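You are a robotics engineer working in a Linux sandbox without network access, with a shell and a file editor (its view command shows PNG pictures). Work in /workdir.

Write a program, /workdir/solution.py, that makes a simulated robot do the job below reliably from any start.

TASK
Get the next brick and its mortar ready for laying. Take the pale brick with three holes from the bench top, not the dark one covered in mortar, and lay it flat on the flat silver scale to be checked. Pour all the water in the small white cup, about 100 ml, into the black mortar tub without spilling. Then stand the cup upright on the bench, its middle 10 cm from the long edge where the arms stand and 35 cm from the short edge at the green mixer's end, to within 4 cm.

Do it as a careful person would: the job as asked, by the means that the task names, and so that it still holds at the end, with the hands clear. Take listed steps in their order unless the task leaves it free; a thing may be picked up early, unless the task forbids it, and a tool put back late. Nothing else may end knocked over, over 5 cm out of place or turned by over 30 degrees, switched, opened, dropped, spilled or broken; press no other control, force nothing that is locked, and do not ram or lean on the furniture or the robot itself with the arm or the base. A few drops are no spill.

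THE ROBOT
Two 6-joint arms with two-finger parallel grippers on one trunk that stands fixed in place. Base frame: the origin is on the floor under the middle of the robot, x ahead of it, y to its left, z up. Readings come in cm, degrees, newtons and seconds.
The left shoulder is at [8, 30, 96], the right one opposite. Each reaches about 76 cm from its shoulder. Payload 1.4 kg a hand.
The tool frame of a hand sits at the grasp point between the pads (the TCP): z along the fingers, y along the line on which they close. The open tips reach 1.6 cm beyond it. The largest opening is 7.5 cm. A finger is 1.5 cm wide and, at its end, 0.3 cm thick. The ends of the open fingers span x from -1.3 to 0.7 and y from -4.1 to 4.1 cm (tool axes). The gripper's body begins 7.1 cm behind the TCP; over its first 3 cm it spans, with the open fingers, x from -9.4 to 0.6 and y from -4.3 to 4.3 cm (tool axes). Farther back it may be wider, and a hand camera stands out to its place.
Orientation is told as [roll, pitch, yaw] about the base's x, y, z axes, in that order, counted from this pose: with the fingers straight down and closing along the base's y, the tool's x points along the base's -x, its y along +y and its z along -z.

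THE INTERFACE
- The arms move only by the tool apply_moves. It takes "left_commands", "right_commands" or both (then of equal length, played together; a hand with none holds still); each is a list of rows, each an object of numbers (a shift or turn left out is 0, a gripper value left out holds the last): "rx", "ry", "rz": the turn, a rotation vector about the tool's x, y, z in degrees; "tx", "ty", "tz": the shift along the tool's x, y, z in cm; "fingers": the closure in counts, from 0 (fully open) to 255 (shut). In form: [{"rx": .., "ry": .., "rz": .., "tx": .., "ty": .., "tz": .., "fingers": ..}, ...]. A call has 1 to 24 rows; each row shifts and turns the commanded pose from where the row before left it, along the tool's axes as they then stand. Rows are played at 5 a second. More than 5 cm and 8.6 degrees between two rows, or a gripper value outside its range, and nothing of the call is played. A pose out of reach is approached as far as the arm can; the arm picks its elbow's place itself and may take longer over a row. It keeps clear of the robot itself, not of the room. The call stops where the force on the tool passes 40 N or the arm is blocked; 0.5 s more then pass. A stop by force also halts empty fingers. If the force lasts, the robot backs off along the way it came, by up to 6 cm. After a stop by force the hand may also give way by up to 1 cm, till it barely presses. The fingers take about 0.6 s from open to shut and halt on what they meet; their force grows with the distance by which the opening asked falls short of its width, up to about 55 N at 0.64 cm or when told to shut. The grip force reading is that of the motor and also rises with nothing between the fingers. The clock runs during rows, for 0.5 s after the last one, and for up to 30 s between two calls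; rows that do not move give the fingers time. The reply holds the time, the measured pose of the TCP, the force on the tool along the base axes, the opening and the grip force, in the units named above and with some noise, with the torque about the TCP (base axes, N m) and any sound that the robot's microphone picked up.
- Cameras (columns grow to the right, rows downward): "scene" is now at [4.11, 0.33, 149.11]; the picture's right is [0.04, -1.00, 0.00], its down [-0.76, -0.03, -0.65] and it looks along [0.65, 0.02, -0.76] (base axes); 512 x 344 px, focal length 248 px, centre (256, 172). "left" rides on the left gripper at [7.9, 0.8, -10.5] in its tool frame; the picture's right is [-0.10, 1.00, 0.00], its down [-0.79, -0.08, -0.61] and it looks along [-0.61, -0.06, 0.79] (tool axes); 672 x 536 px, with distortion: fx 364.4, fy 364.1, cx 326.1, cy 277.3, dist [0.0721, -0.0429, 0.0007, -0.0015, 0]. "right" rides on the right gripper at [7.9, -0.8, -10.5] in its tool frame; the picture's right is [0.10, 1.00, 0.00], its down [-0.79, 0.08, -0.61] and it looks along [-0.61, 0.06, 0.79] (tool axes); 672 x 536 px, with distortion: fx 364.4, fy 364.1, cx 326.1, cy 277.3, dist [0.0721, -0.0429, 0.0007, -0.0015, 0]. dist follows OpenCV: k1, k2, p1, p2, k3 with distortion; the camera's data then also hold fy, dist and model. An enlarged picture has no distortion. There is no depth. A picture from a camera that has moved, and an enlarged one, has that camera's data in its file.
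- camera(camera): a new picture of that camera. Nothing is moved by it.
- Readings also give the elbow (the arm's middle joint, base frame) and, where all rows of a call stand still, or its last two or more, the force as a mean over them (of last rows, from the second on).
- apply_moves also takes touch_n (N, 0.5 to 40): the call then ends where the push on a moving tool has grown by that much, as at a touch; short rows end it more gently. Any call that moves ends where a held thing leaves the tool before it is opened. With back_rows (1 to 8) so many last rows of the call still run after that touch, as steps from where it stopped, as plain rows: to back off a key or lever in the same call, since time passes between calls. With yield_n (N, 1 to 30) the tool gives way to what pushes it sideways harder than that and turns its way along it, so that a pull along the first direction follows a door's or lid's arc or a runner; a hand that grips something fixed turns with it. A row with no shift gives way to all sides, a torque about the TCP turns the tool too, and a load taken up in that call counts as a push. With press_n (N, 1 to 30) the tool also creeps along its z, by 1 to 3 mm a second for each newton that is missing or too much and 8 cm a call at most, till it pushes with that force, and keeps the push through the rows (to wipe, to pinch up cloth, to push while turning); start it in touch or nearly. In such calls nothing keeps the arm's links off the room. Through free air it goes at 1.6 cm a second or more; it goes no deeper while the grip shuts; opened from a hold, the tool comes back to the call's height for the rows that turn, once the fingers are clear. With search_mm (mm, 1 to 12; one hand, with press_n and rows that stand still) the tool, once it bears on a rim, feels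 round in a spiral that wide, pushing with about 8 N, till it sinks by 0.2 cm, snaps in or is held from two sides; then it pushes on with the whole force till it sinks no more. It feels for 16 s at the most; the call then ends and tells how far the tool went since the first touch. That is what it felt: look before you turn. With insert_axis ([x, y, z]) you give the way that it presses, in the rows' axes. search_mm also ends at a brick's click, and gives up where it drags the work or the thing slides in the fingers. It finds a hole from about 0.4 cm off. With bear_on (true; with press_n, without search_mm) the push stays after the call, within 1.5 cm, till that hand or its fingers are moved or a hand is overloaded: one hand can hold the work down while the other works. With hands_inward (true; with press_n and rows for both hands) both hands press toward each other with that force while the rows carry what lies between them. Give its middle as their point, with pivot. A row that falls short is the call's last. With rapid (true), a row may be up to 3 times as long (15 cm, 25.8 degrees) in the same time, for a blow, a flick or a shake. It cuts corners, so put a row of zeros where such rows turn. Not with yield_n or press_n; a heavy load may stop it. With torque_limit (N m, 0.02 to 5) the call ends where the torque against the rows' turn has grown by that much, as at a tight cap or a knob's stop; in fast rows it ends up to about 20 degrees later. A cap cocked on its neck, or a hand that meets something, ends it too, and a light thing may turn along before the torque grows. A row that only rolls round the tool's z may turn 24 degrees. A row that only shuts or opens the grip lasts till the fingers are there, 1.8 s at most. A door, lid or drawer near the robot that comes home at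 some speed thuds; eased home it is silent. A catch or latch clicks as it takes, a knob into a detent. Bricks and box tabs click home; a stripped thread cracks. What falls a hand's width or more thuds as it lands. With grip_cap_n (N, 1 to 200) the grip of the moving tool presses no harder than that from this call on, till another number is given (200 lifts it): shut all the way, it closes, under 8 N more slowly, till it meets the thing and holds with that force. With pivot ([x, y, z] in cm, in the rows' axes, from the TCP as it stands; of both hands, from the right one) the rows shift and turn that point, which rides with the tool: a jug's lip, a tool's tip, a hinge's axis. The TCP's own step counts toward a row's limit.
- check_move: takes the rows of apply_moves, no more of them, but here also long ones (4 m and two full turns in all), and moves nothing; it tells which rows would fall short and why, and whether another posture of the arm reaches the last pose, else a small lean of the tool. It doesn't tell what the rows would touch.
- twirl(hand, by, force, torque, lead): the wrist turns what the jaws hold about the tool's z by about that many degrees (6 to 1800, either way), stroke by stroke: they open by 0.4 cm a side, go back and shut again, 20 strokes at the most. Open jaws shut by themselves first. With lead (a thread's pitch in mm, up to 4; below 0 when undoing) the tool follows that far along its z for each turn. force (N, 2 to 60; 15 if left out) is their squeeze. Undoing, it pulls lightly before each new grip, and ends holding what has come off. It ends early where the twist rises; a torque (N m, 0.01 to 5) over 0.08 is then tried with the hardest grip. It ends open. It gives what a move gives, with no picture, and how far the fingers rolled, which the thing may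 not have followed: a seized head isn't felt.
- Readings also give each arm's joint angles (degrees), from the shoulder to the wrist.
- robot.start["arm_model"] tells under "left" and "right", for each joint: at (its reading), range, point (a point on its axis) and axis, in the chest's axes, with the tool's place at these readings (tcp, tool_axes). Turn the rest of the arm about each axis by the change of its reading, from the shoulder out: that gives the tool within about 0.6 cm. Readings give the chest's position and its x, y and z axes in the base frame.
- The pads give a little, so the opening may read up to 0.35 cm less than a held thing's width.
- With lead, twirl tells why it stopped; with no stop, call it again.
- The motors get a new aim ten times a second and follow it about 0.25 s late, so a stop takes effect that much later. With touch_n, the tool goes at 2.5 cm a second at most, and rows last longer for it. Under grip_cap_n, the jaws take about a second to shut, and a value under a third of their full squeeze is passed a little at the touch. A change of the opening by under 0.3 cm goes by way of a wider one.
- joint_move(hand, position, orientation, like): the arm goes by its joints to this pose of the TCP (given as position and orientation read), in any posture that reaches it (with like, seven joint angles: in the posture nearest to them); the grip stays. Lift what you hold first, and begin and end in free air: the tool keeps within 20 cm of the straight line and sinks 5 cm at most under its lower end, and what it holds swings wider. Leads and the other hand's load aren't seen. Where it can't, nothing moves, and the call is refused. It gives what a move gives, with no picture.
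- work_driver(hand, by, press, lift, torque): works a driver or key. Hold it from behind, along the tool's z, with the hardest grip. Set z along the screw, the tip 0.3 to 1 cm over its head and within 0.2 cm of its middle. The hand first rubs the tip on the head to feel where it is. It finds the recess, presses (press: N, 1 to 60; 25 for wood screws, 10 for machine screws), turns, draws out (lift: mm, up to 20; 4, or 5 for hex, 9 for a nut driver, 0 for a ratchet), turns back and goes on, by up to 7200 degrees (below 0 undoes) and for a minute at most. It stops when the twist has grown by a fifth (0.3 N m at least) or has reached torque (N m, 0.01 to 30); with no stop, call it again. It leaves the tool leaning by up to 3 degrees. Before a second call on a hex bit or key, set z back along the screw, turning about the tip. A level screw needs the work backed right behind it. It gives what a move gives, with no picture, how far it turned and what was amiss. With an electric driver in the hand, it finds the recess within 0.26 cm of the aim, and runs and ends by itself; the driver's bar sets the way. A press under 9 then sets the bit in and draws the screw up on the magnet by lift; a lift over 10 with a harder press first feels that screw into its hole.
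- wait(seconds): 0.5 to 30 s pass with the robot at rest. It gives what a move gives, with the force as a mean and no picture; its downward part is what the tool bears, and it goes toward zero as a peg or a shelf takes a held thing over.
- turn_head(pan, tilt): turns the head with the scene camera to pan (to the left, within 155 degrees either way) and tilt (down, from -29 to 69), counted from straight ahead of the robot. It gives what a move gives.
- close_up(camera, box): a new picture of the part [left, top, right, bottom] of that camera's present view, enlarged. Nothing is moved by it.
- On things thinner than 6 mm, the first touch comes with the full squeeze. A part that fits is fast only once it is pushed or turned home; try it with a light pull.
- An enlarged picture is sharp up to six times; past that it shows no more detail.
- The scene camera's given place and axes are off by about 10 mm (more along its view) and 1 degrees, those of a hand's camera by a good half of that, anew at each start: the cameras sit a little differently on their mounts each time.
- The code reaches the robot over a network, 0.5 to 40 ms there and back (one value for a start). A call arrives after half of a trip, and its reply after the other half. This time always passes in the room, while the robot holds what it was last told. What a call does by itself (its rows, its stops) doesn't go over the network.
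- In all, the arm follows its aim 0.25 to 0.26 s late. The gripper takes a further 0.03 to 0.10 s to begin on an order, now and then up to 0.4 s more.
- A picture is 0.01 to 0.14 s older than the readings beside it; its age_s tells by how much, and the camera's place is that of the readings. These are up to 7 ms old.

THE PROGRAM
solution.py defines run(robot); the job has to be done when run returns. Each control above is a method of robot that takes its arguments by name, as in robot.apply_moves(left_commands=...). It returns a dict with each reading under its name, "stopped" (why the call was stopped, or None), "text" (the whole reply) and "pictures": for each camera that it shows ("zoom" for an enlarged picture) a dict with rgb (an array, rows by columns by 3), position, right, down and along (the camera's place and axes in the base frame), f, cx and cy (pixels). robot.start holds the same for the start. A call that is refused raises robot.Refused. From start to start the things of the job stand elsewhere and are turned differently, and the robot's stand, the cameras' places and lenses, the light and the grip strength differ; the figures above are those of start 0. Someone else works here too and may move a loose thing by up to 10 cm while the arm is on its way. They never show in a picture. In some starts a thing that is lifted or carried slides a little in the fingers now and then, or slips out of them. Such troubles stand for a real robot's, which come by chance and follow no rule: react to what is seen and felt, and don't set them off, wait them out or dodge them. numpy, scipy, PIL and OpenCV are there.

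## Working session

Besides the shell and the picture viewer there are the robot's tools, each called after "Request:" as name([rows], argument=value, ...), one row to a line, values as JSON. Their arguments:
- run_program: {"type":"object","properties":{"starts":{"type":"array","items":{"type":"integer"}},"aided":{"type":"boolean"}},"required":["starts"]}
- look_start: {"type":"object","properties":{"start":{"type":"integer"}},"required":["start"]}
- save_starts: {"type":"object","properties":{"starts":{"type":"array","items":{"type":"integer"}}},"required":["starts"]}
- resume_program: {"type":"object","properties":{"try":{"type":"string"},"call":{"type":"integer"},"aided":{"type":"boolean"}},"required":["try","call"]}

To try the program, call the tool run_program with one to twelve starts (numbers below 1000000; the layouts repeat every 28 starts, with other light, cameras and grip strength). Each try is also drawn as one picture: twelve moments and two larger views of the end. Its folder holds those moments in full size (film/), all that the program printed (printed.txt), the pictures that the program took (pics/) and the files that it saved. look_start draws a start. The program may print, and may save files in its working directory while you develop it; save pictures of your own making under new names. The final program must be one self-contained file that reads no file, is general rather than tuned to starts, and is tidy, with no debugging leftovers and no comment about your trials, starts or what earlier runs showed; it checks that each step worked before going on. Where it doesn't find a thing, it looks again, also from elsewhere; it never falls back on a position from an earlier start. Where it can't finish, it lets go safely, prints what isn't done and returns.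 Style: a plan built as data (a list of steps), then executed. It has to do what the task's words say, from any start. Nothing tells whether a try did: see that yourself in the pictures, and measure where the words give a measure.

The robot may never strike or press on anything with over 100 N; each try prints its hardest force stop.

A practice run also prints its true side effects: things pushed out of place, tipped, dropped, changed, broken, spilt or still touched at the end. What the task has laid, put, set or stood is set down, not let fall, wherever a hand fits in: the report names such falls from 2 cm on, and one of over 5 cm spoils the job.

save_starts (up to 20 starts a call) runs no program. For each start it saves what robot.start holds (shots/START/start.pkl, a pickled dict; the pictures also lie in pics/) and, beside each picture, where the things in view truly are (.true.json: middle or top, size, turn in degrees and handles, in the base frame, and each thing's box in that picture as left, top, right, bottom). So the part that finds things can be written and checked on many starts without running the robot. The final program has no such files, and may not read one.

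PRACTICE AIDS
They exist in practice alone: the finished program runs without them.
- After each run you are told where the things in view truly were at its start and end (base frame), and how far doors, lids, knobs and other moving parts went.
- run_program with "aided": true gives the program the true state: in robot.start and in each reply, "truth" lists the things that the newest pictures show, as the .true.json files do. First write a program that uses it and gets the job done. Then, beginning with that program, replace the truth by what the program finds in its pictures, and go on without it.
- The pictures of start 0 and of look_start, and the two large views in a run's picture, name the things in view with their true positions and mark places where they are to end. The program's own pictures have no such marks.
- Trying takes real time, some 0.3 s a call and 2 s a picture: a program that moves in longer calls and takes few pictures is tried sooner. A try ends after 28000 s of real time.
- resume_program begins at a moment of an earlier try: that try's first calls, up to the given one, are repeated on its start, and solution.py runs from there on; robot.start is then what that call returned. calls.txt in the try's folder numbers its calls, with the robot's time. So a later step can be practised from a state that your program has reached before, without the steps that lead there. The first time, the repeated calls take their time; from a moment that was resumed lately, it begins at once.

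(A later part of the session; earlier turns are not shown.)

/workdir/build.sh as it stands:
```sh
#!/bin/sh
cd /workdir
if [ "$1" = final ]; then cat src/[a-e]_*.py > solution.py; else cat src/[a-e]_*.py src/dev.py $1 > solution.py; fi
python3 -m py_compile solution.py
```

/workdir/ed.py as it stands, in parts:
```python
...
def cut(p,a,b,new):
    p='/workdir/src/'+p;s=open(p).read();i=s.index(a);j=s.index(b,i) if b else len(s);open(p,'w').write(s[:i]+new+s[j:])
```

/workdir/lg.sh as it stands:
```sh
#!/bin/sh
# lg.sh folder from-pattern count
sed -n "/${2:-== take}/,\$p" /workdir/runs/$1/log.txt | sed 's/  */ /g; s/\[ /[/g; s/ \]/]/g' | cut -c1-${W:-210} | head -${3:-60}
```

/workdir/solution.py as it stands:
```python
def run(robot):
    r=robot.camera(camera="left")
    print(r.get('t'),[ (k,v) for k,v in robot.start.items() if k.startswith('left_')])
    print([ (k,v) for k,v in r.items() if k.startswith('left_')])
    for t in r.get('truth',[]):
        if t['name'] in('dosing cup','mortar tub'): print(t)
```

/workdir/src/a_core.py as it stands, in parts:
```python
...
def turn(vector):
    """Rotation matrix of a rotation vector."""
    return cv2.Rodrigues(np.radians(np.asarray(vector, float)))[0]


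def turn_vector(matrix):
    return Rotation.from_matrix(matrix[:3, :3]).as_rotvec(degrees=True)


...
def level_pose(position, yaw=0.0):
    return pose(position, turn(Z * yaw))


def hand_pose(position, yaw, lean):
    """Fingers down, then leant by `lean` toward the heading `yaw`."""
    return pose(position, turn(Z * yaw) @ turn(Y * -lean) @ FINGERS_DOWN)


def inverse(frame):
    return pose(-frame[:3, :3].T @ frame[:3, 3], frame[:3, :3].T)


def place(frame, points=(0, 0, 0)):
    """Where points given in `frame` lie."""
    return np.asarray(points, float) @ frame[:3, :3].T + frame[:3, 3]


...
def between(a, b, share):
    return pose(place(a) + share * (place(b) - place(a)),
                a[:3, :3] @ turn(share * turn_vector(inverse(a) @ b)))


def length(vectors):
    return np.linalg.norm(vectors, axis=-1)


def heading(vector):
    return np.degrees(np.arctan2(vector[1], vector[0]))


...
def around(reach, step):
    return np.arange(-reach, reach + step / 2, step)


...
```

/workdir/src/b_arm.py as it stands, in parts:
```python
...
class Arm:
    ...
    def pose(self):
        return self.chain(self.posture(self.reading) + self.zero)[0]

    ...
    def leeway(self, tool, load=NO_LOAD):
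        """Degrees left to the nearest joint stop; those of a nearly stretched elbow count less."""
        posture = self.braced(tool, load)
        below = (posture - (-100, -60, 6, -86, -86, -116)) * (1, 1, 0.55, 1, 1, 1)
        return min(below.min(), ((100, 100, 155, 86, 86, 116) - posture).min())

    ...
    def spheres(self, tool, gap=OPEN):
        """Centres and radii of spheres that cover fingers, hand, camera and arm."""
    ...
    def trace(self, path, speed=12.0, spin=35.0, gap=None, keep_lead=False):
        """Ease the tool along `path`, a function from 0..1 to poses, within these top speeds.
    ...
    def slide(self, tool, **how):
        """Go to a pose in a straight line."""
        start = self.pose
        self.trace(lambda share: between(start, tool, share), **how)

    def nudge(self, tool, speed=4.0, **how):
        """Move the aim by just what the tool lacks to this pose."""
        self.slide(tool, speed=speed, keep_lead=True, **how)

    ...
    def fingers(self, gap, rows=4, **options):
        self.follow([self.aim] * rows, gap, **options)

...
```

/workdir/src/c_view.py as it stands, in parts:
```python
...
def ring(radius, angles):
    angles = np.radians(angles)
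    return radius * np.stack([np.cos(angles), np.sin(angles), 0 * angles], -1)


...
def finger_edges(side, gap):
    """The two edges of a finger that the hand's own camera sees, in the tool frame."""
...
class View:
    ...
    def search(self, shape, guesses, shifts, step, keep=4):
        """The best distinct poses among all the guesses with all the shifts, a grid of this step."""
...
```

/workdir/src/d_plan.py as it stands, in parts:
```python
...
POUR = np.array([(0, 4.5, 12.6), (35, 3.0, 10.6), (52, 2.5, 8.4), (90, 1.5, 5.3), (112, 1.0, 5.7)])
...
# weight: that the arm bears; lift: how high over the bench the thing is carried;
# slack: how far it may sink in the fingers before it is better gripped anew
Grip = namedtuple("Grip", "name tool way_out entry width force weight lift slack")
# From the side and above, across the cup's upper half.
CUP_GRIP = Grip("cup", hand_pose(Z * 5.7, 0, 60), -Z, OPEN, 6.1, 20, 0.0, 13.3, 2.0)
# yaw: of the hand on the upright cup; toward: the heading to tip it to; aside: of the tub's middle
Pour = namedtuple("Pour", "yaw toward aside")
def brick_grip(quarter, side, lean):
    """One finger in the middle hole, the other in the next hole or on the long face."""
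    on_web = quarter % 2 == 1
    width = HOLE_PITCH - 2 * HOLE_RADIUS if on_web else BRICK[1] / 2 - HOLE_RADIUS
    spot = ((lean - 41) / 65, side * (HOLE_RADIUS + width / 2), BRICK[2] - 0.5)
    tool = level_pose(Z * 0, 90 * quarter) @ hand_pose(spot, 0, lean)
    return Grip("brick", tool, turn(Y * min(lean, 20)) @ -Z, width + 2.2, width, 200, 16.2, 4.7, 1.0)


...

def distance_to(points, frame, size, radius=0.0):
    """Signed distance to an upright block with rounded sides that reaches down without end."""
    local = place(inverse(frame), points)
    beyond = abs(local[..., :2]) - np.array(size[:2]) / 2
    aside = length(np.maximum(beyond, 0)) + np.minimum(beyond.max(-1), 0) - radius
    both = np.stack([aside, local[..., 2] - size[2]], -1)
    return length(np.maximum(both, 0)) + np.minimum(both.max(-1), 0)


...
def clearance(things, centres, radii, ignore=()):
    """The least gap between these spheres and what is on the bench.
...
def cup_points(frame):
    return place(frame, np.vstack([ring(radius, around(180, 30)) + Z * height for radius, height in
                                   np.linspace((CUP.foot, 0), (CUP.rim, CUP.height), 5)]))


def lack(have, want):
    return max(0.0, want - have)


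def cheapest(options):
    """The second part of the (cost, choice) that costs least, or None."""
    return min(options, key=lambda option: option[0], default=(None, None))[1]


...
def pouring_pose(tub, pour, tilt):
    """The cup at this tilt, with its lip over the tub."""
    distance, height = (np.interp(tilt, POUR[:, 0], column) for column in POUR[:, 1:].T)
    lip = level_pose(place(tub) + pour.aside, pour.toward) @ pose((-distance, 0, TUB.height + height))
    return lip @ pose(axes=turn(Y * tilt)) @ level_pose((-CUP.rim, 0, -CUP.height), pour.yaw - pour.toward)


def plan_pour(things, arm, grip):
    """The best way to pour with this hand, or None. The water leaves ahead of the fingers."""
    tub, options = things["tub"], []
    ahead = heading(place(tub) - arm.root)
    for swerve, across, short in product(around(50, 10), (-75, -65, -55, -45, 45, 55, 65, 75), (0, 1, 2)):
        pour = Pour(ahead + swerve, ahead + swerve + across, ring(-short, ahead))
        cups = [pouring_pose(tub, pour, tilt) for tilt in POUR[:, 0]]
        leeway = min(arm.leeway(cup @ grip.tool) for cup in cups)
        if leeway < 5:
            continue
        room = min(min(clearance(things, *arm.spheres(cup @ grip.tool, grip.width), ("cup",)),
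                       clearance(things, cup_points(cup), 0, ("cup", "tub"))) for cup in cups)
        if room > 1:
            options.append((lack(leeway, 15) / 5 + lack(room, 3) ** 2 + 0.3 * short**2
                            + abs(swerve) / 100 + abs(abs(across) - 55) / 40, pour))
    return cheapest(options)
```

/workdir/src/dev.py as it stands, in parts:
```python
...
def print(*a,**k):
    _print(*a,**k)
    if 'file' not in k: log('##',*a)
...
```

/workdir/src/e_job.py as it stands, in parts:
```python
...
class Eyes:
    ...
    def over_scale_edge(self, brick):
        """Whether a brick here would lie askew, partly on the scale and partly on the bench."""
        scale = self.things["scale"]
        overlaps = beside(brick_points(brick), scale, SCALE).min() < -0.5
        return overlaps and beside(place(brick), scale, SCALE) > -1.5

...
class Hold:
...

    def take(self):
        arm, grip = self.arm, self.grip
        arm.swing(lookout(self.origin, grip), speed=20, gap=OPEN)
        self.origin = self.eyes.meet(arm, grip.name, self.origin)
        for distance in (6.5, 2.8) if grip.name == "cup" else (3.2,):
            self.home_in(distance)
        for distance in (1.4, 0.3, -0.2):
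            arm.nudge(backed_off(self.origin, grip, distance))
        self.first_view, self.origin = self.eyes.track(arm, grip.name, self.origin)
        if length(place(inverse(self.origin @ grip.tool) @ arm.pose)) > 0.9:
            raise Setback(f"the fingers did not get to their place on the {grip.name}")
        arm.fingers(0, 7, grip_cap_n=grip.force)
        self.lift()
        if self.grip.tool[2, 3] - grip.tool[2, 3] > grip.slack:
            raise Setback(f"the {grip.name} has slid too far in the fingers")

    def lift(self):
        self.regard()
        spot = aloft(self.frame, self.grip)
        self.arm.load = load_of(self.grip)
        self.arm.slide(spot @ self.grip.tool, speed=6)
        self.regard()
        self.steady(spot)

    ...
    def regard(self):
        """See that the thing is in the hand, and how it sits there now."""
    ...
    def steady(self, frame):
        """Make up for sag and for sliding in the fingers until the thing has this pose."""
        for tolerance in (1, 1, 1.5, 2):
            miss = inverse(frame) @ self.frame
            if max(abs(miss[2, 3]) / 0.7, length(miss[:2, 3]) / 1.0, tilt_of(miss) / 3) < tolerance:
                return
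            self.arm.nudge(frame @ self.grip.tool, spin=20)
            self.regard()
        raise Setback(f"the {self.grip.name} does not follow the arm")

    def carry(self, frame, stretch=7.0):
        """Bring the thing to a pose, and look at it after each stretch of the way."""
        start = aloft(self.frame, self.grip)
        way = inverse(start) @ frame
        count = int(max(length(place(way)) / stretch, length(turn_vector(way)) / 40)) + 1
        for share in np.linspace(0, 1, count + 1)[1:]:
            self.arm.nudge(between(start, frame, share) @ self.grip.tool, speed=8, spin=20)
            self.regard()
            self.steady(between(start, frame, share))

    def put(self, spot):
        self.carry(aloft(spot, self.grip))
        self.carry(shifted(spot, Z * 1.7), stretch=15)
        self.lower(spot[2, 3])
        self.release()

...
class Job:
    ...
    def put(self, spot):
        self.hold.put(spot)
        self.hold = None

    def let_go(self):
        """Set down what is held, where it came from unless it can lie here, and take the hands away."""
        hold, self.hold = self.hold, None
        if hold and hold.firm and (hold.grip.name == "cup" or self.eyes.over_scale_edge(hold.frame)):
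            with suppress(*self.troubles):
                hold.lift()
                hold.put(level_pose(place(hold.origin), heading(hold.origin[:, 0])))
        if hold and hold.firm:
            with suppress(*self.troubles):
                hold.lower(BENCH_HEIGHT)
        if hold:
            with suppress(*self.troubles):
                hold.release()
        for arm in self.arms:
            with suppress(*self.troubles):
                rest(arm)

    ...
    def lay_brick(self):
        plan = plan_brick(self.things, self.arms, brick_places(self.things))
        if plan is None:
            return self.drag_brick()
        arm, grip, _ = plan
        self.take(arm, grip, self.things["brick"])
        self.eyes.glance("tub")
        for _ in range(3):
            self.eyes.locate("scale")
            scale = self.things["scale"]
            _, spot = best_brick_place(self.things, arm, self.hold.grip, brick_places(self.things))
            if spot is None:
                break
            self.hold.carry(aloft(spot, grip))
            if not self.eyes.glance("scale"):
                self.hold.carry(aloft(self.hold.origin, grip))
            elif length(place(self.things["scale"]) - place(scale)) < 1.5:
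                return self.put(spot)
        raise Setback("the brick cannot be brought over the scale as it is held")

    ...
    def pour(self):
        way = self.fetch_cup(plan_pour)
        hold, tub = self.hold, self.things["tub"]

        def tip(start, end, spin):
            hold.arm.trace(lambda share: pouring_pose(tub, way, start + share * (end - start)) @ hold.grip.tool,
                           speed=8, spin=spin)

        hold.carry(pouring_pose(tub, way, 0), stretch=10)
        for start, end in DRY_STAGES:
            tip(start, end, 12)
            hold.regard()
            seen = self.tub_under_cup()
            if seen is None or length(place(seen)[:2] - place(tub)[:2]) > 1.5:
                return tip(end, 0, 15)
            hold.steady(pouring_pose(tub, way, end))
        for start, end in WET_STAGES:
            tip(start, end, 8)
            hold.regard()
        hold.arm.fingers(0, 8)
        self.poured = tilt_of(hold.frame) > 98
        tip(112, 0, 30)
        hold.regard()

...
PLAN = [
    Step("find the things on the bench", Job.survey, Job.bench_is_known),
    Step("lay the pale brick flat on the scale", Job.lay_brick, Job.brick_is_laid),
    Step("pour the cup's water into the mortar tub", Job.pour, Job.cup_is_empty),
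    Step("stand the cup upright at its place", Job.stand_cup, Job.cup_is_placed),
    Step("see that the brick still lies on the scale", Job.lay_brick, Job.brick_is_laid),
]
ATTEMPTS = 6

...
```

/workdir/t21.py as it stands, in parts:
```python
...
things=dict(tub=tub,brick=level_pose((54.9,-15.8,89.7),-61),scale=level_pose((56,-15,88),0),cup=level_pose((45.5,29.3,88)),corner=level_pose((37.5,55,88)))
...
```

```bash
cd /workdir && cp -r src src_v4 && cat ed.py && python3 - <<'E'
import re
def sub(f,a,b):
    s=open(f).read();assert s.count(a)==1,(a,s.count(a));open(f,'w').write(s.replace(a,b))
P='src/d_plan.py';J='src/e_job.py'
sub(P,'''# slack: how far it may sink in the fingers before it is better gripped anew
Grip = namedtuple("Grip", "name tool way_out entry width force weight lift slack")''','''# slack: how far it may sink in the fingers before it is better gripped anew;
# give: how far it may be leant back where the arm would not reach otherwise
Grip = namedtuple("Grip", "name tool way_out entry width force weight lift slack give")''')
sub(P,'20, 0.0, 13.3, 2.0)','20, 0.0, 13.3, 2.0, 20)')
sub(P,'200, 16.2, 4.7, 1.0)','200, 16.2, 4.7, 1.0, 0)')
sub(P,'''def distance_to(points''','''def within_reach(arm, grip, frame):
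    """This pose of a held thing, leant back about the fingertips by as little as the arm needs."""
    tools = [frame @ grip.tool @ pose(axes=turn(Y * -angle)) for angle in range(grip.give + 1)]
    return max(tools, key=lambda tool: min(arm.leeway(tool), 4)) @ inverse(grip.tool)


def distance_to(points''')
sub(P,'''    for swerve, across, short in product(around(50, 10), (-75, -65, -55, -45, 45, 55, 65, 75), (0, 1, 2)):
        pour = Pour(ahead + swerve, ahead + swerve + across, ring(-short, ahead))
''','''    finger = place(grip.tool, finger_edges(1, grip.width)[0])
    covered = np.interp(CUP.height, finger[:, 2], finger[:, 0])
    spouts = [across for across in (45, 55, 65, 75) if ring(CUP.rim, across)[0] > covered + 0.3]
    for swerve, side, across, short in product(around(50, 10), (-1, 1), spouts, (0, 1, 2)):
        pour = Pour(ahead + swerve, ahead + swerve + side * across, ring(-short, ahead))
''')
sub(P,'abs(abs(across) - 55) / 40','abs(across - 55) / 40')
sub(J,'''    def take(self):
        arm, grip = self.arm, self.grip
''','''    def tool_for(self, frame):
        return within_reach(self.arm, self.grip, frame) @ self.grip.tool

    def take(self):
        arm, grip = self.arm, self.grip
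''')
sub(J,'self.arm.slide(spot @ self.grip.tool, speed=6)','self.arm.slide(self.tool_for(spot), speed=6)')
sub(J,'miss = inverse(frame) @ self.frame\n','miss = inverse(within_reach(self.arm, self.grip, frame)) @ self.frame\n')
sub(J,'self.arm.nudge(frame @ self.grip.tool, spin=20)','self.arm.nudge(self.tool_for(frame), spin=20)')
sub(J,'self.arm.nudge(between(start, frame, share) @ self.grip.tool, speed=8, spin=20)','self.arm.nudge(self.tool_for(between(start, frame, share)), speed=8, spin=20)')
sub(J,'''        hold, tub = self.hold, self.things["tub"]
''','''        hold, tub, planned = self.hold, self.things["tub"], self.hold.grip
''')
sub(J,'''            hold.arm.trace(lambda share: pouring_pose(tub, way, start + share * (end - start)) @ hold.grip.tool,
''','''            hold.arm.trace(lambda share: hold.tool_for(pouring_pose(tub, way, start + share * (end - start))),
''')
sub(J,'''            if seen is None or length(place(seen)[:2] - place(tub)[:2]) > 1.5:
''','''            turned = length(turn_vector(inverse(planned.tool) @ hold.grip.tool))
            if turned > 6 or seen is None or length(place(seen)[:2] - place(tub)[:2]) > 1.5:
''')
sub(J,'ATTEMPTS = 6','ATTEMPTS = 8')
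E
python3 t21.py | grep replan; cat t14.py | head -40
```

```text
def sub(p,a,b,n=1):
    p='/workdir/src/'+p;s=open(p).read();assert s.count(a)>=1,('missing',a[:60]);assert n!=1 or s.count(a)==1,('many',a[:60]);open(p,'w').write(s.replace(a,b))
def cut(p,a,b,new):
    p='/workdir/src/'+p;s=open(p).read();i=s.index(a);j=s.index(b,i) if b else len(s);open(p,'w').write(s[:i]+new+s[j:])
60 Pour(yaw=np.float64(-34.85112605446959), toward=np.float64(-99.85112605446959), aside=array([ 0., -0., -0.])) replan Pour(yaw=np.float64(-34.85112605446959), toward=np.float64(-99.85112605446959), aside=array([ 0., -0., -0.]))
59.4 Pour(yaw=np.float64(-34.85112605446959), toward=np.float64(-99.85112605446959), aside=array([ 0., -0., -0.])) replan Pour(yaw=np.float64(-34.85112605446959), toward=np.float64(-99.85112605446959), aside=array([ 0., -0., -0.]))
53 Pour(yaw=np.float64(-34.85112605446959), toward=np.float64(-99.85112605446959), aside=array([ 0., -0., -0.])) replan Pour(yaw=np.float64(-14.851126054469592), toward=np.float64(50.14887394553041), aside=array([-1.81,  0.84,  0.  ]))
49 Pour(yaw=np.float64(-34.85112605446959), toward=np.float64(-99.85112605446959), aside=array([ 0., -0., -0.])) replan None
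46.3 Pour(yaw=np.float64(-34.85112605446959), toward=np.float64(-99.85112605446959), aside=array([ 0., -0., -0.])) replan None
from t5 import *
from multiprocessing import Pool
def one(c):
    if isinstance(c,int): th=world(c)
    else:
        th=world(6);sx,sy,byaw=c
        th['scale']=level_pose((sx,sy,88),-2);th['tub']=level_pose((60,sy+20,88));th['cup']=level_pose((46.7,sy+19.5,88));th['brick']=level_pose((54,sy-24.5,88),byaw)
    t0=time.time();pl=brick_places(th);t1=time.time();p=plan_brick(th,arms,pl);t2=time.time()
    if not p: return f'{c} none {t2-t0:.1f}s'
    a,g,sp=p;r=inverse(th['scale'])@sp;offs=[]
    for dl,dz in ((-2,.3),(.5,.3),(-2.3,1.0),(0,-.4)):
        g2=g._replace(tool=shifted(g.tool,Z*dz)@pose(axes=turn(Y*-dl)))
        s2=best_brick_place(th,a,g2,pl)[1];offs.append(None if s2 is None else round(float(length(place(inverse(th['scale'])@s2)[:2])),1))
    T=aloft(sp,g)@g.tool
    return f'{c} w{g.width:.1f} lean {180-tilt_of(g.tool):.0f} at {place(r)[:2].round(1)} {heading(r[:,0]):.0f} droop {a.droop(T,load_of(g)):.1f} lee {a.leeway(T,load_of(g)):.0f} {offs} {t1-t0:.1f}+{t2-t1:.1f}s'
if __name__=='__main__':
    print('\n'.join(Pool().map(one,[*range(14),*[(x,y,b) for x,y in ((55,-2.4),(56,0),(56,3),(58,3)) for b in (92,10)]],1)))
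```

```bash
cd /workdir && cat > x20.py <<'E'
def plan_pour(things, arm, grip):
    tub=things["tub"];ahead = heading(place(tub) - arm.root)
    if arm.side!='left': return None
    return Pour(ahead-5,ahead-5-100,ring(0,ahead))
PLAN[1:2]=[];PLAN[-1:]=[]
E
./build.sh x20.py
```

```text
(no output)
```

Request:
run_program(starts=[18], aided=true)

```text
start 18: the program ran to its end; ended at 175 s after 171 calls; force stops 0; side effects: dosing cup tipped; spilled 99 ml or g; dosing cup was dropped, not set down; something was spilt; picture: runs/041_start18/film.png
truly, at the start (base frame, cm): chipped brick middle [55.2, -38.2, 90.8], turned -61.0 degrees; kitchen scale middle [56.0, -15.0, 88.9], turned -90.0 degrees; dosing cup middle [45.7, 9.6, 92.3], turned -81.0 degrees; mortar tub middle [60.0, 5.0, 92.8], turned -90.0 degrees; bench front strip top [50.5, -28.0, 88.0], turned -90.0 degrees; gauging trowel middle [48.0, -80.5, 90.8], turned -90.0 degrees; top tool chest drawer middle [55.2, 11.5, 64.6], slid to 0.0 (shut 0.0, open 37.5)
truly, at the end (base frame, cm): chipped brick middle [55.2, -38.2, 90.8], turned -61.0 degrees; kitchen scale middle [56.0, -15.0, 88.9], turned -90.0 degrees; dosing cup middle [62.8, 18.7, 90.9], turned 28.0 degrees; mortar tub middle [59.9, 4.6, 92.8], turned -91.0 degrees; bench front strip top [50.5, -28.0, 88.0], turned -90.0 degrees; gauging trowel middle [48.0, -80.5, 90.8], turned -90.0 degrees
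truly, parts that move: top tool chest drawer slides from 0 (shut) to 375 (open) mm: 0 at the start, 0 to 0 on the way, 0 at the end; kitchen scale tare button slides from 0 (shut) to 2 (open) mm: -0 at the start, -0 to -0 on the way, -0 at the end; second tool chest drawer slides from 0 (shut) to 375 (open) mm: 0 at the start, 0 to 0 on the way, 0 at the end; mixer switch turns from -60 (shut) to 60 (open) degrees: -60 at the start, -60 to -60 on the way, -60 at the end; mixer paddle turns from 0 (shut) to 360 (open) degrees: -0 at the start, -0 to -0 on the way, -0 at the end; plasticiser pump slides from 0 (shut) to 13 (open) mm: -0 at the start, -0 to -0 on the way, -0 at the end; mixer head slides from 0 (shut) to 170 (open) mm: 0 at the start, 0 to 0 on the way, 0 at the end
pour the cup's water into the mortar tub: the cup does not follow the arm
pour the cup's water into the mortar tub: cannot see the cup
pour the cup's water into the mortar tub: cannot see the cup
pour the cup's water into the mortar tub: cannot see the cup
pour the cup's water into the mortar tub: cannot see the cup
pour the cup's water into the mortar tub: cannot see the cup
pour the cup's water into the mortar tub: cannot see the cup
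pour the cup's water into the mortar tub: cannot see the cup
Not done: pour the cup's water into the mortar tub; stand the cup upright at its place
```

```bash
cd /workdir && W=190 ./lg.sh 041_start18 "== way" 400 | grep -v "find\|stays" | head -95
```

```text
== way plan_pour Pour(yaw=np.float64(-29.780318205955965), toward=np.float64(-129.78031820595595), aside=array([0., -0., -0.]))
 mv l 64.5 p [55.34 10.18 107.82] dq [-0.4 -0.3 1.2 0.7 0.8 0.7] F [-5.5, 1.6, -2.9] gap 6.06 lee 35 
 TRUE cup [55.2, 10.1, 106.4] yaw -80.0 tilt 2 z [101.9, 110.8] est [55.36 10.2 102.33] yaw -28.1 up [-1.3 0.6]
 held cup [0.12 -0.03 5.49] lean 60.7 roll -0.5 t 64.5 at [55.35 10.19 102.33] 
 mv l 66.7 p [55.56 10.4 107.11] dq [-0.2 -0.3 0.8 1. 0.4 0.3] F [-3.8, 0.6, -2.9] gap 6.06 lee 34 
 TRUE cup [55.4, 10.4, 105.7] yaw -82.0 tilt 1 z [101.3, 110.0] est [55.49 10.49 101.62] yaw -29.2 up [-0.2 -0.]
 held cup [0.13 -0.03 5.49] lean 60.6 roll -0.4 t 66.7 at [55.49 10.48 101.62] 
 mv l 69.7 p [64.66 10.63 106.86] dq [-0.5 -0.4 0.6 2.3 0.3 0.4] F [-7.9, 0.4, -3.5] gap 5.93 lee 14 
 TRUE cup [64.4, 10.7, 105.5] yaw -82.0 tilt 2 z [101.0, 109.9] est [64.46 10.73 101.37] yaw -30.2 up [1. -0.1]
 SLID cup [-0.1 0.02 4.92] lean 58.5 roll 0.2 t 69.7 at [64.77 10.44 101.95] 
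 mv l 73.9 p [64.4 11.07 103.87] dq [0.1 1.6 -0.2 3.7 -1.4 0.5] F [6.1, -1.7, 0.1] gap 5.95 lee 25 
 TRUE cup [64.3, 11.2, 102.5] yaw -81.0 tilt 23 z [96.8, 108.2] est [65.47 12.69 99.36] yaw -31.6 up [-11.7 -19.7]
 held cup [-0.05 0.02 4.91] lean 59.2 roll 0.2 t 73.9 at [65.38 12.75 99.36] 
 glance tub True [60.06 5.04 88.] yaw 0.0 up [0. 0.]
 mv l 76.7 p [64.88 11.14 106.23] dq [-0.1 1.6 0.4 3.8 -0.8 0.8] F [-1.8, 0.9, -2.9] gap 5.95 lee 26 
 TRUE cup [64.6, 11.6, 105.0] yaw -77.0 tilt 25 z [99.2, 110.8] est [66.23 12.78 101.8] yaw -30.3 up [-15.3 -19.6]
 held cup [0.21 0.04 4.86] lean 61.9 roll 0.6 t 76.7 at [65.76 12.96 101.81] 
 mv l 78.8 p [65.33 10.98 106.92] dq [-0.4 1.6 0.1 4. -0.1 0.7] F [5.7, -3.2, 0.9] gap 5.95 lee 27 
 TRUE cup [64.5, 11.4, 105.7] yaw -76.0 tilt 26 z [99.8, 111.5] est [66.51 12.72 102.54] yaw -30.5 up [-16.2 -19.7]
 SLID cup [0.57 0.06 4.84] lean 69.7 roll 0.6 t 78.8 at [65.59 13.16 102.57] 
 mv l 81.1 p [65.74 10.92 106.89] dq [-0.4 1.7 -0.1 3.9 -0.2 0.6] F [6.2, -3.1, 1.1] gap 5.95 lee 33 
 TRUE cup [64.5, 11.6, 105.7] yaw -77.0 tilt 26 z [99.9, 111.5] est [66.6 12.78 102.47] yaw -30.9 up [-16.3 -19.2]
 SLID cup [0.97 0.1 4.86] lean 76.0 roll 1.0 t 81.1 at [65.76 13.17 102.47] 
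 mv l 83.4 p [66. 10.88 107.02] dq [-0.4 1.4 0. 3.6 0.5 0.6] F [3.9, -2.1, -1.0] gap 5.95 lee 36 
 TRUE cup [64.5, 11.7, 105.7] yaw -76.0 tilt 26 z [99.9, 111.6] est [66.5 12.94 102.54] yaw -30.1 up [-16.2 -19.5]
 SLID cup [0.69 0.35 4.82] lean 74.3 roll 2.0 t 83.4 at [66.7 12.45 102.46] 
## pour the cup's water into the mortar tub: the cup does not follow the arm
 held cup [0.67 0.35 4.8] lean 73.9 roll 2.2 t 83.4 at [66.74 12.41 102.46] 
 mv l 87.5 p [67.44 12.23 108.01] dq [-0.2 -1.5 0.5 -1.9 0.1 -0.1] F [-6.8, 1.5, -0.8] gap 5.95 lee 26 
 SLID cup [0.63 -0.02 4.75] lean 72.5 roll 1.6 t 87.5 at [67.27 12.51 103.23] 
 mv l 89.8 p [67.65 12.06 107.98] dq [-0. -2. -0.5 -3.5 -0.3 -0.2] F [-2.7, 1.1, 2.6] gap 5.95 lee 25 
 held cup [0.61 0. 4.73] lean 71.9 roll 1.6 t 89.8 at [67.42 12.3 103.22] 
 mv l 92.2 p [67.61 11.92 107.91] dq [-0. -2.6 -1.1 -5.6 -0.5 -0.1] F [0.5, 0.5, 6.4] gap 5.95 lee 25 
 held cup [0.62 -0.03 4.72] lean 71.8 roll 1.4 t 92.2 at [67.36 12.2 103.16] 
 mv l 94.7 p [67.6 11.96 107.83] dq [-0. -3. -2.1 -7. -0.6 0.1] F [-5.3, 0.8, 4.1] gap 5.95 lee 25 
 held cup [0.62 -0.14 4.75] lean 72.6 roll 1.0 t 94.7 at [67.33 12.39 103.06] 
 mv l 97.4 p [67.61 11.85 107.76] dq [-0. -3.5 -2.6 -9.3 -0.7 -0.2] F [5.3, -1.4, 9.9] gap 5.95 lee 27 
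 held cup [0.43 0.01 4.76] lean 72.6 roll 1.3 t 97.4 at [67.49 11.99 102.98] 
 jump l 101.7 p [67.79 11.91 108.08] dq [0. -0. -0. 0. -0. -0.] F [0.9, -0.3, -0.6] gap 5.95 lee 26 [('stops so far', 1)]
 mv l 101.7 p [67.79 11.91 108.08] dq [0. -0. -0. 0. -0. -0.] F [0.9, -0.3, -0.6] gap 5.95 lee 26 [('stops so far', 1)]
!! the left arm stopped: stopped in row 4 (left hand): the arm was blocked; the commanded pose is now the measured one
== release True [67.77 12.01 103.3] yaw -31.2 up [-4.3 1.3]
 mv l 103.0 p [67.8 11.91 108.07] dq [0. 0. -0. -0. -0. -0.] F [0.4, 0.0, -1.4] gap 5.95 lee 26 [('stops so far', 1)]
 mv l 104.4 p [67.8 11.91 108.07] dq [-0. -0. 0. -0. 0. 0.] F [-1.1, -0.1, -0.2] gap 5.95 lee 26 [('stops so far', 1)]
 mv l 105.9 p [67.8 11.92 108.08] dq [0. -0. -0. 0. -0. -0.] F [0.5, 0.7, 0.5] gap 7.47 lee 26 [('stops so far', 1)]
 mv l 108.5 p [46.72 18.14 107.94] dq [0.2 0.7 -0.4 -0.5 -0.4 -0.] F [2.3, 0.0, 1.2] gap 7.43 lee 23 [('stops so far', 1)]
 mv l 112.3 p [22.14 60.23 104.11] dq [-0.2 0.4 -0.5 -0.1 0.4 0.1] F [2.5, 2.8, 1.6] gap 7.43 lee 15 [('stops so far', 1)]
 jump l 113.0 p [21.94 59.59 104.63] dq [0.1 0.6 -0.4 -0.1 0.3 0.1] F [1.8, 1.7, 1.3] gap 7.43 lee 15 [('stops so far', 1)]
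 glance cup False [67.78 12.01 103.29] yaw -31.2 up [-4.3 1.3]
== way plan_pour cannot see the cup
## pour the cup's water into the mortar tub: cannot see the cup
 glance cup False [67.78 12.01 103.29] yaw -31.2 up [-4.3 1.3]
== way plan_pour cannot see the cup
## pour the cup's water into the mortar tub: cannot see the cup
 glance cup False [67.78 12.01 103.29] yaw -31.2 up [-4.3 1.3]
== way plan_pour cannot see the cup
## pour the cup's water into the mortar tub: cannot see the cup
 glance cup False [67.78 12.01 103.29] yaw -31.2 up [-4.3 1.3]
== way plan_pour cannot see the cup
## pour the cup's water into the mortar tub: cannot see the cup
 glance cup False [67.78 12.01 103.29] yaw -31.2 up [-4.3 1.3]
== way plan_pour cannot see the cup
## pour the cup's water into the mortar tub: cannot see the cup
 glance cup False [67.78 12.01 103.29] yaw -31.2 up [-4.3 1.3]
== way plan_pour cannot see the cup
## pour the cup's water into the mortar tub: cannot see the cup
 glance cup False [67.78 12.01 103.29] yaw -31.2 up [-4.3 1.3]
== way plan_pour cannot see the cup
## pour the cup's water into the mortar tub: cannot see the cup
## Not done: pour the cup's water into the mortar tub; stand the cup upright at its place
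```

View /workdir/runs/041_start18/film.png

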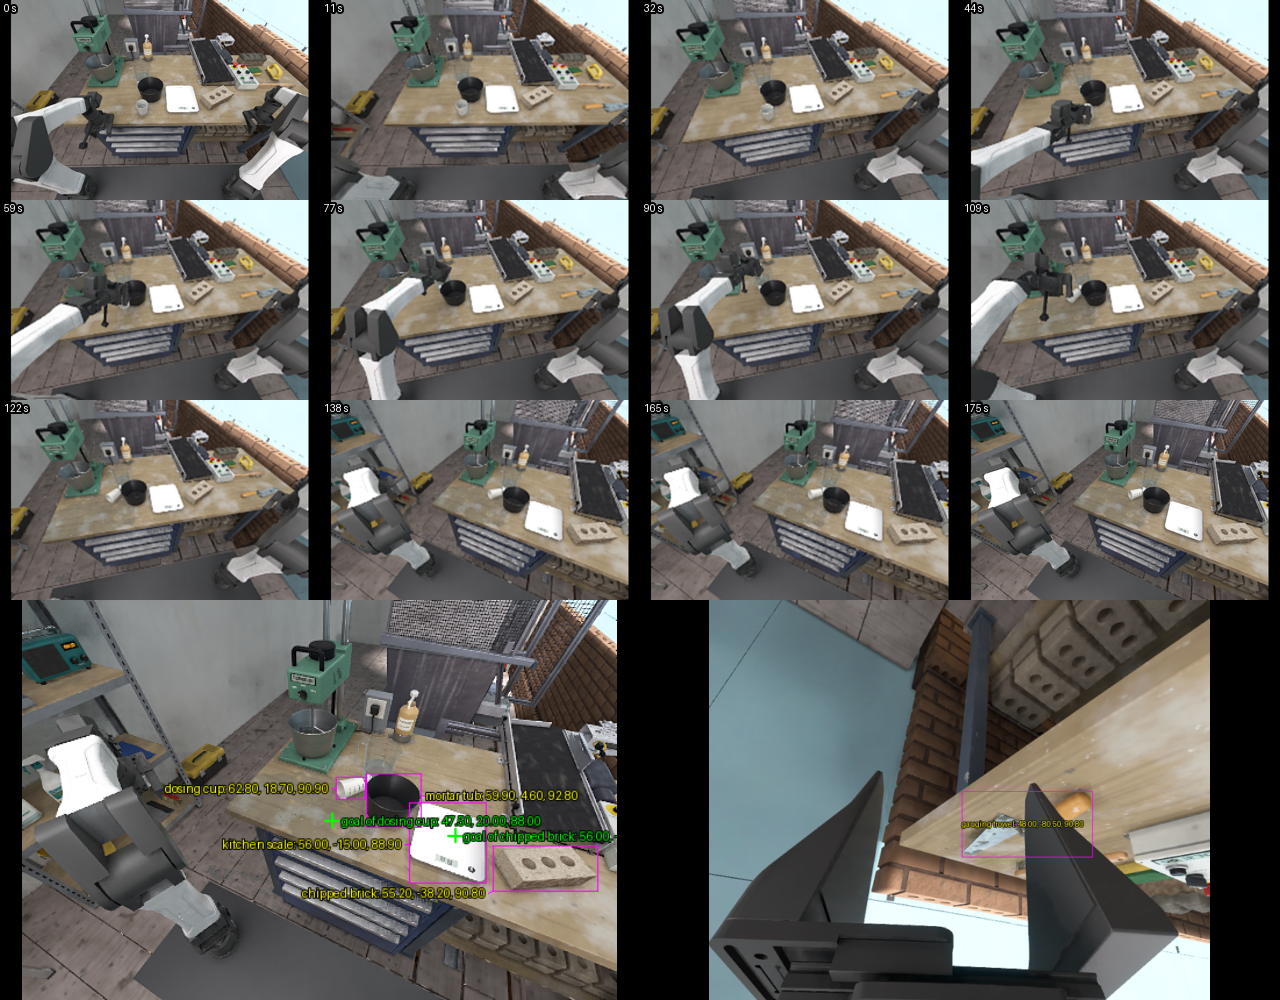

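```bash
cd /workdir && python3 - <<'E'
from ed import *
J='e_job.py'
sub(J,'''        self.lift()
        if self.grip''','''        self.steady(self.lift())
        if self.grip''')
sub(J,'''    def lift(self):
        self.regard()''','''    def lift(self):
        """Bring the thing level and to its carrying height; returns the pose that it should have."""
        self.regard()''')
sub(J,'''        self.regard()
        self.steady(spot)
''','''        self.regard()
        return spot
''')
sub(J,'''        if hold and hold.firm and (hold.grip.name == "cup" or self.eyes.over_scale_edge(hold.frame)):
            with suppress(*self.troubles):
                hold.lift()
                hold.put(level_pose(place(hold.origin), heading(hold.origin[:, 0])))
''','''        for _ in range(3):
            if hold and hold.firm and (hold.grip.name == "cup" or self.eyes.over_scale_edge(hold.frame)):
                with suppress(*self.troubles):
                    hold.lift()
                    hold.put(level_pose(place(hold.origin), heading(hold.origin[:, 0])))
''')
E
cat > x20.py <<'E'
_n=[0]
def plan_pour(things, arm, grip):
    tub=things["tub"];ahead = heading(place(tub) - arm.root)
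    if arm.side!='left': return None
    if grip is not CUP_GRIP: _n[0]+=1
    if _n[0]<=1: return Pour(ahead-5,ahead-5-100,ring(0,ahead))
    return Pour(ahead-20,ahead-20+100,ring(0,ahead))
PLAN[1:2]=[];PLAN[-1:]=[]
E
./build.sh x20.py
```

```text
(no output)
```

Request:
run_program(starts=[18], aided=true)

```text
start 18: the program ran to its end; ended at 142 s after 94 calls; force stops 0; side effects: none; picture: runs/042_start18/film.png
truly, at the start (base frame, cm): chipped brick middle [55.2, -38.2, 90.8], turned -61.0 degrees; kitchen scale middle [56.0, -15.0, 88.9], turned -90.0 degrees; dosing cup middle [45.7, 9.6, 92.3], turned -81.0 degrees; mortar tub middle [60.0, 5.0, 92.8], turned -90.0 degrees; bench front strip top [50.5, -28.0, 88.0], turned -90.0 degrees; gauging trowel middle [48.0, -80.5, 90.8], turned -90.0 degrees; top tool chest drawer middle [55.2, 11.5, 64.6], slid to 0.0 (shut 0.0, open 37.5)
truly, at the end (base frame, cm): chipped brick middle [55.2, -38.2, 90.8], turned -61.0 degrees; kitchen scale middle [56.0, -15.0, 88.9], turned -90.0 degrees; dosing cup middle [47.8, 19.8, 92.3], turned -65.0 degrees; mortar tub middle [57.0, 4.7, 92.8], turned -90.0 degrees; bench front strip top [50.5, -28.0, 88.0], turned -90.0 degrees; gauging trowel middle [48.0, -80.5, 90.8], turned -90.0 degrees
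truly, parts that move: top tool chest drawer slides from 0 (shut) to 375 (open) mm: 0 at the start, 0 to 0 on the way, 0 at the end; kitchen scale tare button slides from 0 (shut) to 2 (open) mm: -0 at the start, -0 to -0 on the way, -0 at the end; second tool chest drawer slides from 0 (shut) to 375 (open) mm: 0 at the start, 0 to 0 on the way, 0 at the end; mixer switch turns from -60 (shut) to 60 (open) degrees: -60 at the start, -60 to -60 on the way, -60 at the end; mixer paddle turns from 0 (shut) to 360 (open) degrees: -0 at the start, -0 to -0 on the way, -0 at the end; plasticiser pump slides from 0 (shut) to 13 (open) mm: -0 at the start, -0 to -0 on the way, -0 at the end; mixer head slides from 0 (shut) to 170 (open) mm: 0 at the start, 0 to 0 on the way, 0 at the end
All done.
```

```bash
cd /workdir && W=190 ./lg.sh 042_start18 "== take" 400 | grep  "==\|glance\|SLID\|##\|!!\|TRUE" | head -50
```

```text
== take cup left w6.1 [0. 0. 5.7] lean 60.0 roll 0.0 [45.86 9.62 88.] yaw -27.1 up [0. 0.]
 TRUE cup [45.8, 9.7, 92.3] yaw -80.0 tilt 0 z [88.0, 96.5] est [46.37 9.62 87.94] yaw -27.6 up [0.4 -0.1]
 SLID cup [0.3 -0.01 5.64] lean 60.3 roll -0.1 t 55.0 at [46.09 9.79 88.01] 
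 TRUE cup [45.6, 9.8, 103.8] yaw -80.0 tilt 2 z [99.4, 108.2] est [45.59 10.18 99.55] yaw -27.7 up [2.3 -1.2]
 TRUE cup [45.8, 9.5, 105.4] yaw -81.0 tilt 0 z [101.1, 109.7] est [45.86 9.85 101.13] yaw -27.6 up [0.7 -0.4]
 glance tub True [57.09 4.7 88.] yaw 0.0 up [0. 0.]
== way plan_pour Pour(yaw=np.float64(-31.353583384707292), toward=np.float64(-131.3535833847073), aside=array([0., -0., -0.]))
 TRUE cup [53.4, 9.8, 106.4] yaw -82.0 tilt 3 z [102.0, 110.9] est [53.71 10.06 102.36] yaw -28.8 up [-0.9 0.6]
 TRUE cup [54.1, 9.8, 105.8] yaw -83.0 tilt 1 z [101.5, 110.1] est [54.36 10. 101.76] yaw -29.8 up [-1. 0.4]
 TRUE cup [62.0, 10.5, 105.2] yaw -84.0 tilt 1 z [100.9, 109.5] est [62.19 10.52 101.51] yaw -31.1 up [0.3 -0.4]
 TRUE cup [62.0, 10.9, 103.4] yaw -82.0 tilt 25 z [97.6, 109.2] est [63.25 12.37 100.12] yaw -32.3 up [-13.7 -19.4]
 glance tub True [57.09 4.69 88.] yaw 0.0 up [0. 0.]
 TRUE cup [62.1, 10.9, 105.0] yaw -81.0 tilt 26 z [99.2, 110.9] est [63.47 12.36 101.73] yaw -32.2 up [-15.7 -19.5]
 TRUE cup [61.9, 10.8, 103.7] yaw -77.0 tilt 42 z [97.5, 110.0] est [64.04 13.03 101.1] yaw -33.9 up [-23.7 -29.7]
 glance tub True [57.09 4.69 88.] yaw 0.0 up [0. 0.]
 TRUE cup [62.0, 10.7, 105.0] yaw -76.0 tilt 43 z [98.7, 111.2] est [64.25 13.03 102.39] yaw -34.3 up [-25.4 -29.5]
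 TRUE cup [61.3, 10.4, 104.9] yaw -64.0 tilt 63 z [98.9, 110.9] est [64.29 13.27 103.45] yaw -36.8 up [-33.3 -38.8]
 TRUE cup [60.3, 9.5, 106.1] yaw -45.0 tilt 87 z [101.3, 111.0] est [63.95 12.62 106.26] yaw -40.6 up [-37.8 -42.9]
 TRUE cup [58.5, 7.9, 107.5] yaw -23.0 tilt 113 z [101.6, 113.4] est [62.24 10.68 109.69] yaw -44.7 up [-35. -40.2]
 TRUE cup [58.5, 7.9, 107.5] yaw -23.0 tilt 113 z [101.6, 113.3] est [62.26 10.65 109.68] yaw -45.3 up [-35.4 -39.8]
 TRUE cup [61.8, 10.4, 105.5] yaw -84.0 tilt 1 z [101.1, 109.8] est [61.98 10.52 101.73] yaw -31.5 up [-0.3 -0.6]
== way plan_stand [47.65 19.83 88.] yaw -13.7 up [0. 0.]
== put [47.65 19.83 88.] yaw -13.7 up [0. 0.]
 TRUE cup [57.2, 13.1, 104.3] yaw -79.0 tilt 1 z [99.9, 108.6] est [57.23 13.17 100.3] yaw -26.1 up [1.5 0.4]
 TRUE cup [57.1, 13.5, 105.1] yaw -78.0 tilt 1 z [100.8, 109.5] est [57.26 13.63 101.12] yaw -25.1 up [-0.1 0.4]
 TRUE cup [52.3, 16.5, 105.9] yaw -73.0 tilt 1 z [101.6, 110.3] est [52.42 16.75 101.68] yaw -20.3 up [-0.4 -0.6]
 TRUE cup [47.6, 19.6, 105.9] yaw -67.0 tilt 1 z [101.6, 110.3] est [47.72 19.82 101.39] yaw -13.7 up [-0.1 0.2]
 TRUE cup [47.3, 19.9, 95.0] yaw -66.0 tilt 2 z [90.6, 99.4] est [47.69 19.86 90.44] yaw -13.5 up [-0.9 0.2]
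 TRUE cup [47.4, 19.9, 94.2] yaw -66.0 tilt 1 z [89.8, 98.5] est [47.68 19.93 89.67] yaw -13.3 up [-0. -0.2]
 TRUE cup [47.4, 19.9, 93.7] yaw -66.0 tilt 1 z [89.3, 98.0] est [47.72 19.92 89.15] yaw -13.3 up [-0.2 -0.5]
 TRUE cup [47.3, 20.0, 93.2] yaw -66.0 tilt 1 z [88.8, 97.5] est [47.64 19.95 88.66] yaw -13.3 up [-0.2 -0.5]
 TRUE cup [47.3, 20.0, 92.7] yaw -66.0 tilt 1 z [88.3, 97.0] est [47.61 19.95 88.18] yaw -13.3 up [-0.1 -0.5]
 TRUE cup [47.4, 20.0, 92.3] yaw -66.0 tilt 1 z [88.0, 96.7] est [47.74 19.91 87.81] yaw -13.3 up [-0.3 -0.4]
 TRUE cup [47.6, 19.9, 92.4] yaw -66.0 tilt 2 z [87.9, 96.8] est [48.08 19.83 87.83] yaw -13.3 up [-1.4 -0.2]
== release True [48.08 19.83 87.83] yaw -13.3 up [-1.4 -0.2]
 TRUE cup [47.6, 19.9, 92.4] yaw -66.0 tilt 2 z [87.9, 96.8] est [48.09 19.75 87.87] yaw -13.4 up [-1.6 -0.1]
 TRUE cup [47.6, 19.9, 92.4] yaw -66.0 tilt 2 z [87.9, 96.8] est [48.06 19.68 87.85] yaw -13.5 up [-1.5 -0.1]
 glance cup True [47.96 19.77 88.] yaw -13.5 up [0. 0.]
## All done.
```

```bash
cd /workdir && cat > rim.py <<'E'
import re,sys,glob,numpy as np
for f in sys.argv[1:]:
    out=[]
    for l in open(f+'/log.txt'):
        m=re.search(r'TRUE cup \[([-\d.]+), ([-\d.]+), ([-\d.]+)\] yaw \S+ tilt (\d+)',l)
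        if m:
            z,t=float(m[3]),int(m[4])
            if t>18:
                a=np.radians(t);out.append(f"{t}:{min(z-4.3*np.cos(a)-2.58*np.sin(a),z+4.3*np.cos(a)-3.23*np.sin(a))-97.5:.1f}")
    if out: print(f[5:],' '.join(out))
E
python3 rim.py $(ls runs/02[89]*/log.txt runs/03*/log.txt | xargs -n1 dirname)
```

```text
028_start58 30:3.3 47:3.4 67:4.6 87:6.4 113:6.0 113:5.9
029_start66 26:2.0 27:2.2 44:1.5 64:1.8 84:4.3 110:5.2 110:5.2
029_start84 27:3.1 44:2.9 64:3.8 85:5.7 111:5.5 111:5.5
029_start85 28:2.2 45:2.2 65:2.5 83:4.0 111:4.4 111:4.4
029_start89 28:3.4 44:3.7 65:4.2 86:6.3 112:6.4 112:6.4
029_start91 26:3.0 25:3.1 40:2.7 63:3.4 83:5.2 110:5.1 110:5.1
030_start117 28:3.5 45:3.9 66:4.4 86:6.2 112:6.4 112:6.4
030_start93 26:3.1 44:3.2 64:3.9 85:5.6 111:6.0 111:6.0
031_start112 27:3.3 44:3.2 65:3.8 85:5.1 111:4.7 111:4.7
031_start119 29:3.5 46:3.3 64:4.3 87:6.4 114:5.6 114:5.6
031_start121 25:3.1 45:3.2 65:3.7 85:5.2 112:5.8 112:5.8
033_start87 26:1.9 43:2.3 63:2.6 85:4.4 111:4.1 111:4.1
033_start88 26:2.6 42:2.9 63:3.4 85:5.4 112:5.5 112:5.4
033_start90 26:2.6 42:2.8 63:3.3 85:5.1 112:4.7 112:4.7
033_start92 25:3.0 42:1.4 41:4.3 41:2.8 62:2.2 85:4.9 112:4.4 112:4.4
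033_start95 27:3.4 44:3.5 64:4.2 86:5.9 112:6.5 112:6.4
033_start96 26:4.2 43:4.4 62:4.6 85:6.4 112:5.7 112:5.7
033_start97 26:2.7 43:2.9 64:3.4 85:5.6 111:5.5 111:5.5
035_start118 26:2.6 42:2.5 63:3.1 85:5.1 111:4.6 112:4.6
035_start168 25:3.1 41:3.2 62:3.6 84:5.3 110:5.6 110:5.5
035_start44 25:2.7 41:2.7 62:3.0 84:4.9 111:4.7 111:4.7
035_start72 24:2.6 40:2.5 61:2.8 83:4.7 110:4.6 110:4.6
037_start18 25:2.4 41:2.4 63:2.6 85:4.4 111:4.9 111:4.9
```

```bash
cd /workdir && python3 - <<'E'
from ed import *
P='d_plan.py'
cut(P,'def plan_pour',None,'''def plan_pour(things, arm, grip):
    """The best way to pour with this hand, or None. The water should leave ahead of the fingers."""
    tub, options = things["tub"], []
    ahead = heading(place(tub) - arm.root)
    finger = place(grip.tool, finger_edges(1, grip.width)[0])
    covered = np.interp(CUP.height, finger[:, 2], finger[:, 0])
    for swerve, across, short in product(around(50, 10), (-75, -65, -55, -45, 45, 55, 65, 75), (0, 1, 2)):
        pour = Pour(ahead + swerve, ahead + swerve + across, ring(-short, ahead))
        cups = [pouring_pose(tub, pour, tilt) for tilt in POUR[:, 0]]
        leeway = min(arm.leeway(cup @ grip.tool) for cup in cups)
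        if leeway < 5:
            continue
        room = min(min(clearance(things, *arm.spheres(cup @ grip.tool, grip.width), ("cup",)),
                       clearance(things, cup_points(cup), 0, ("cup", "tub"))) for cup in cups)
        if room > 1:
            options.append((lack(leeway, 15) / 5 + lack(room, 3) ** 2 + 0.3 * short**2 + abs(swerve) / 100
                            + abs(abs(across) - 55) / 40 + lack(ring(CUP.rim, across)[0] - covered, 0.5), pour))
    return cheapest(options)


''')
E
tail -c 200 src_v4/d_plan.py | cat -A | tail -4
cat > x20.py <<'E'
_n=[0]
_pp=plan_pour
def plan_pour(things, arm, grip):
    tub=things["tub"];ahead = heading(place(tub) - arm.root)
    if grip is not CUP_GRIP: _n[0]+=1
    if _n[0]==1 and grip is not CUP_GRIP:
        jug=place(things['corner'],(35.5,-42,0))
        return Pour(ahead-5,ahead-5-100,(jug-(13,8,0)-place(tub))*(1,1,0))
    return _pp(things,arm,grip)
PLAN[1:2]=[];PLAN[-1:]=[]
E
cat > x21.py <<'E'
_pp=plan_pour;_G=CUP_GRIP
CUP_GRIP=_G._replace(tool=hand_pose((.4,0,4.9),0,46))
def plan_pour(things, arm, grip): return _pp(things,arm,_G)
PLAN[1:2]=[];PLAN[-1:]=[]
E
./build.sh x20.py
```

```text
                            + abs(swerve) / 100 + abs(abs(across) - 55) / 40, pour))$
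    return cheapest(options)$
$
$
```

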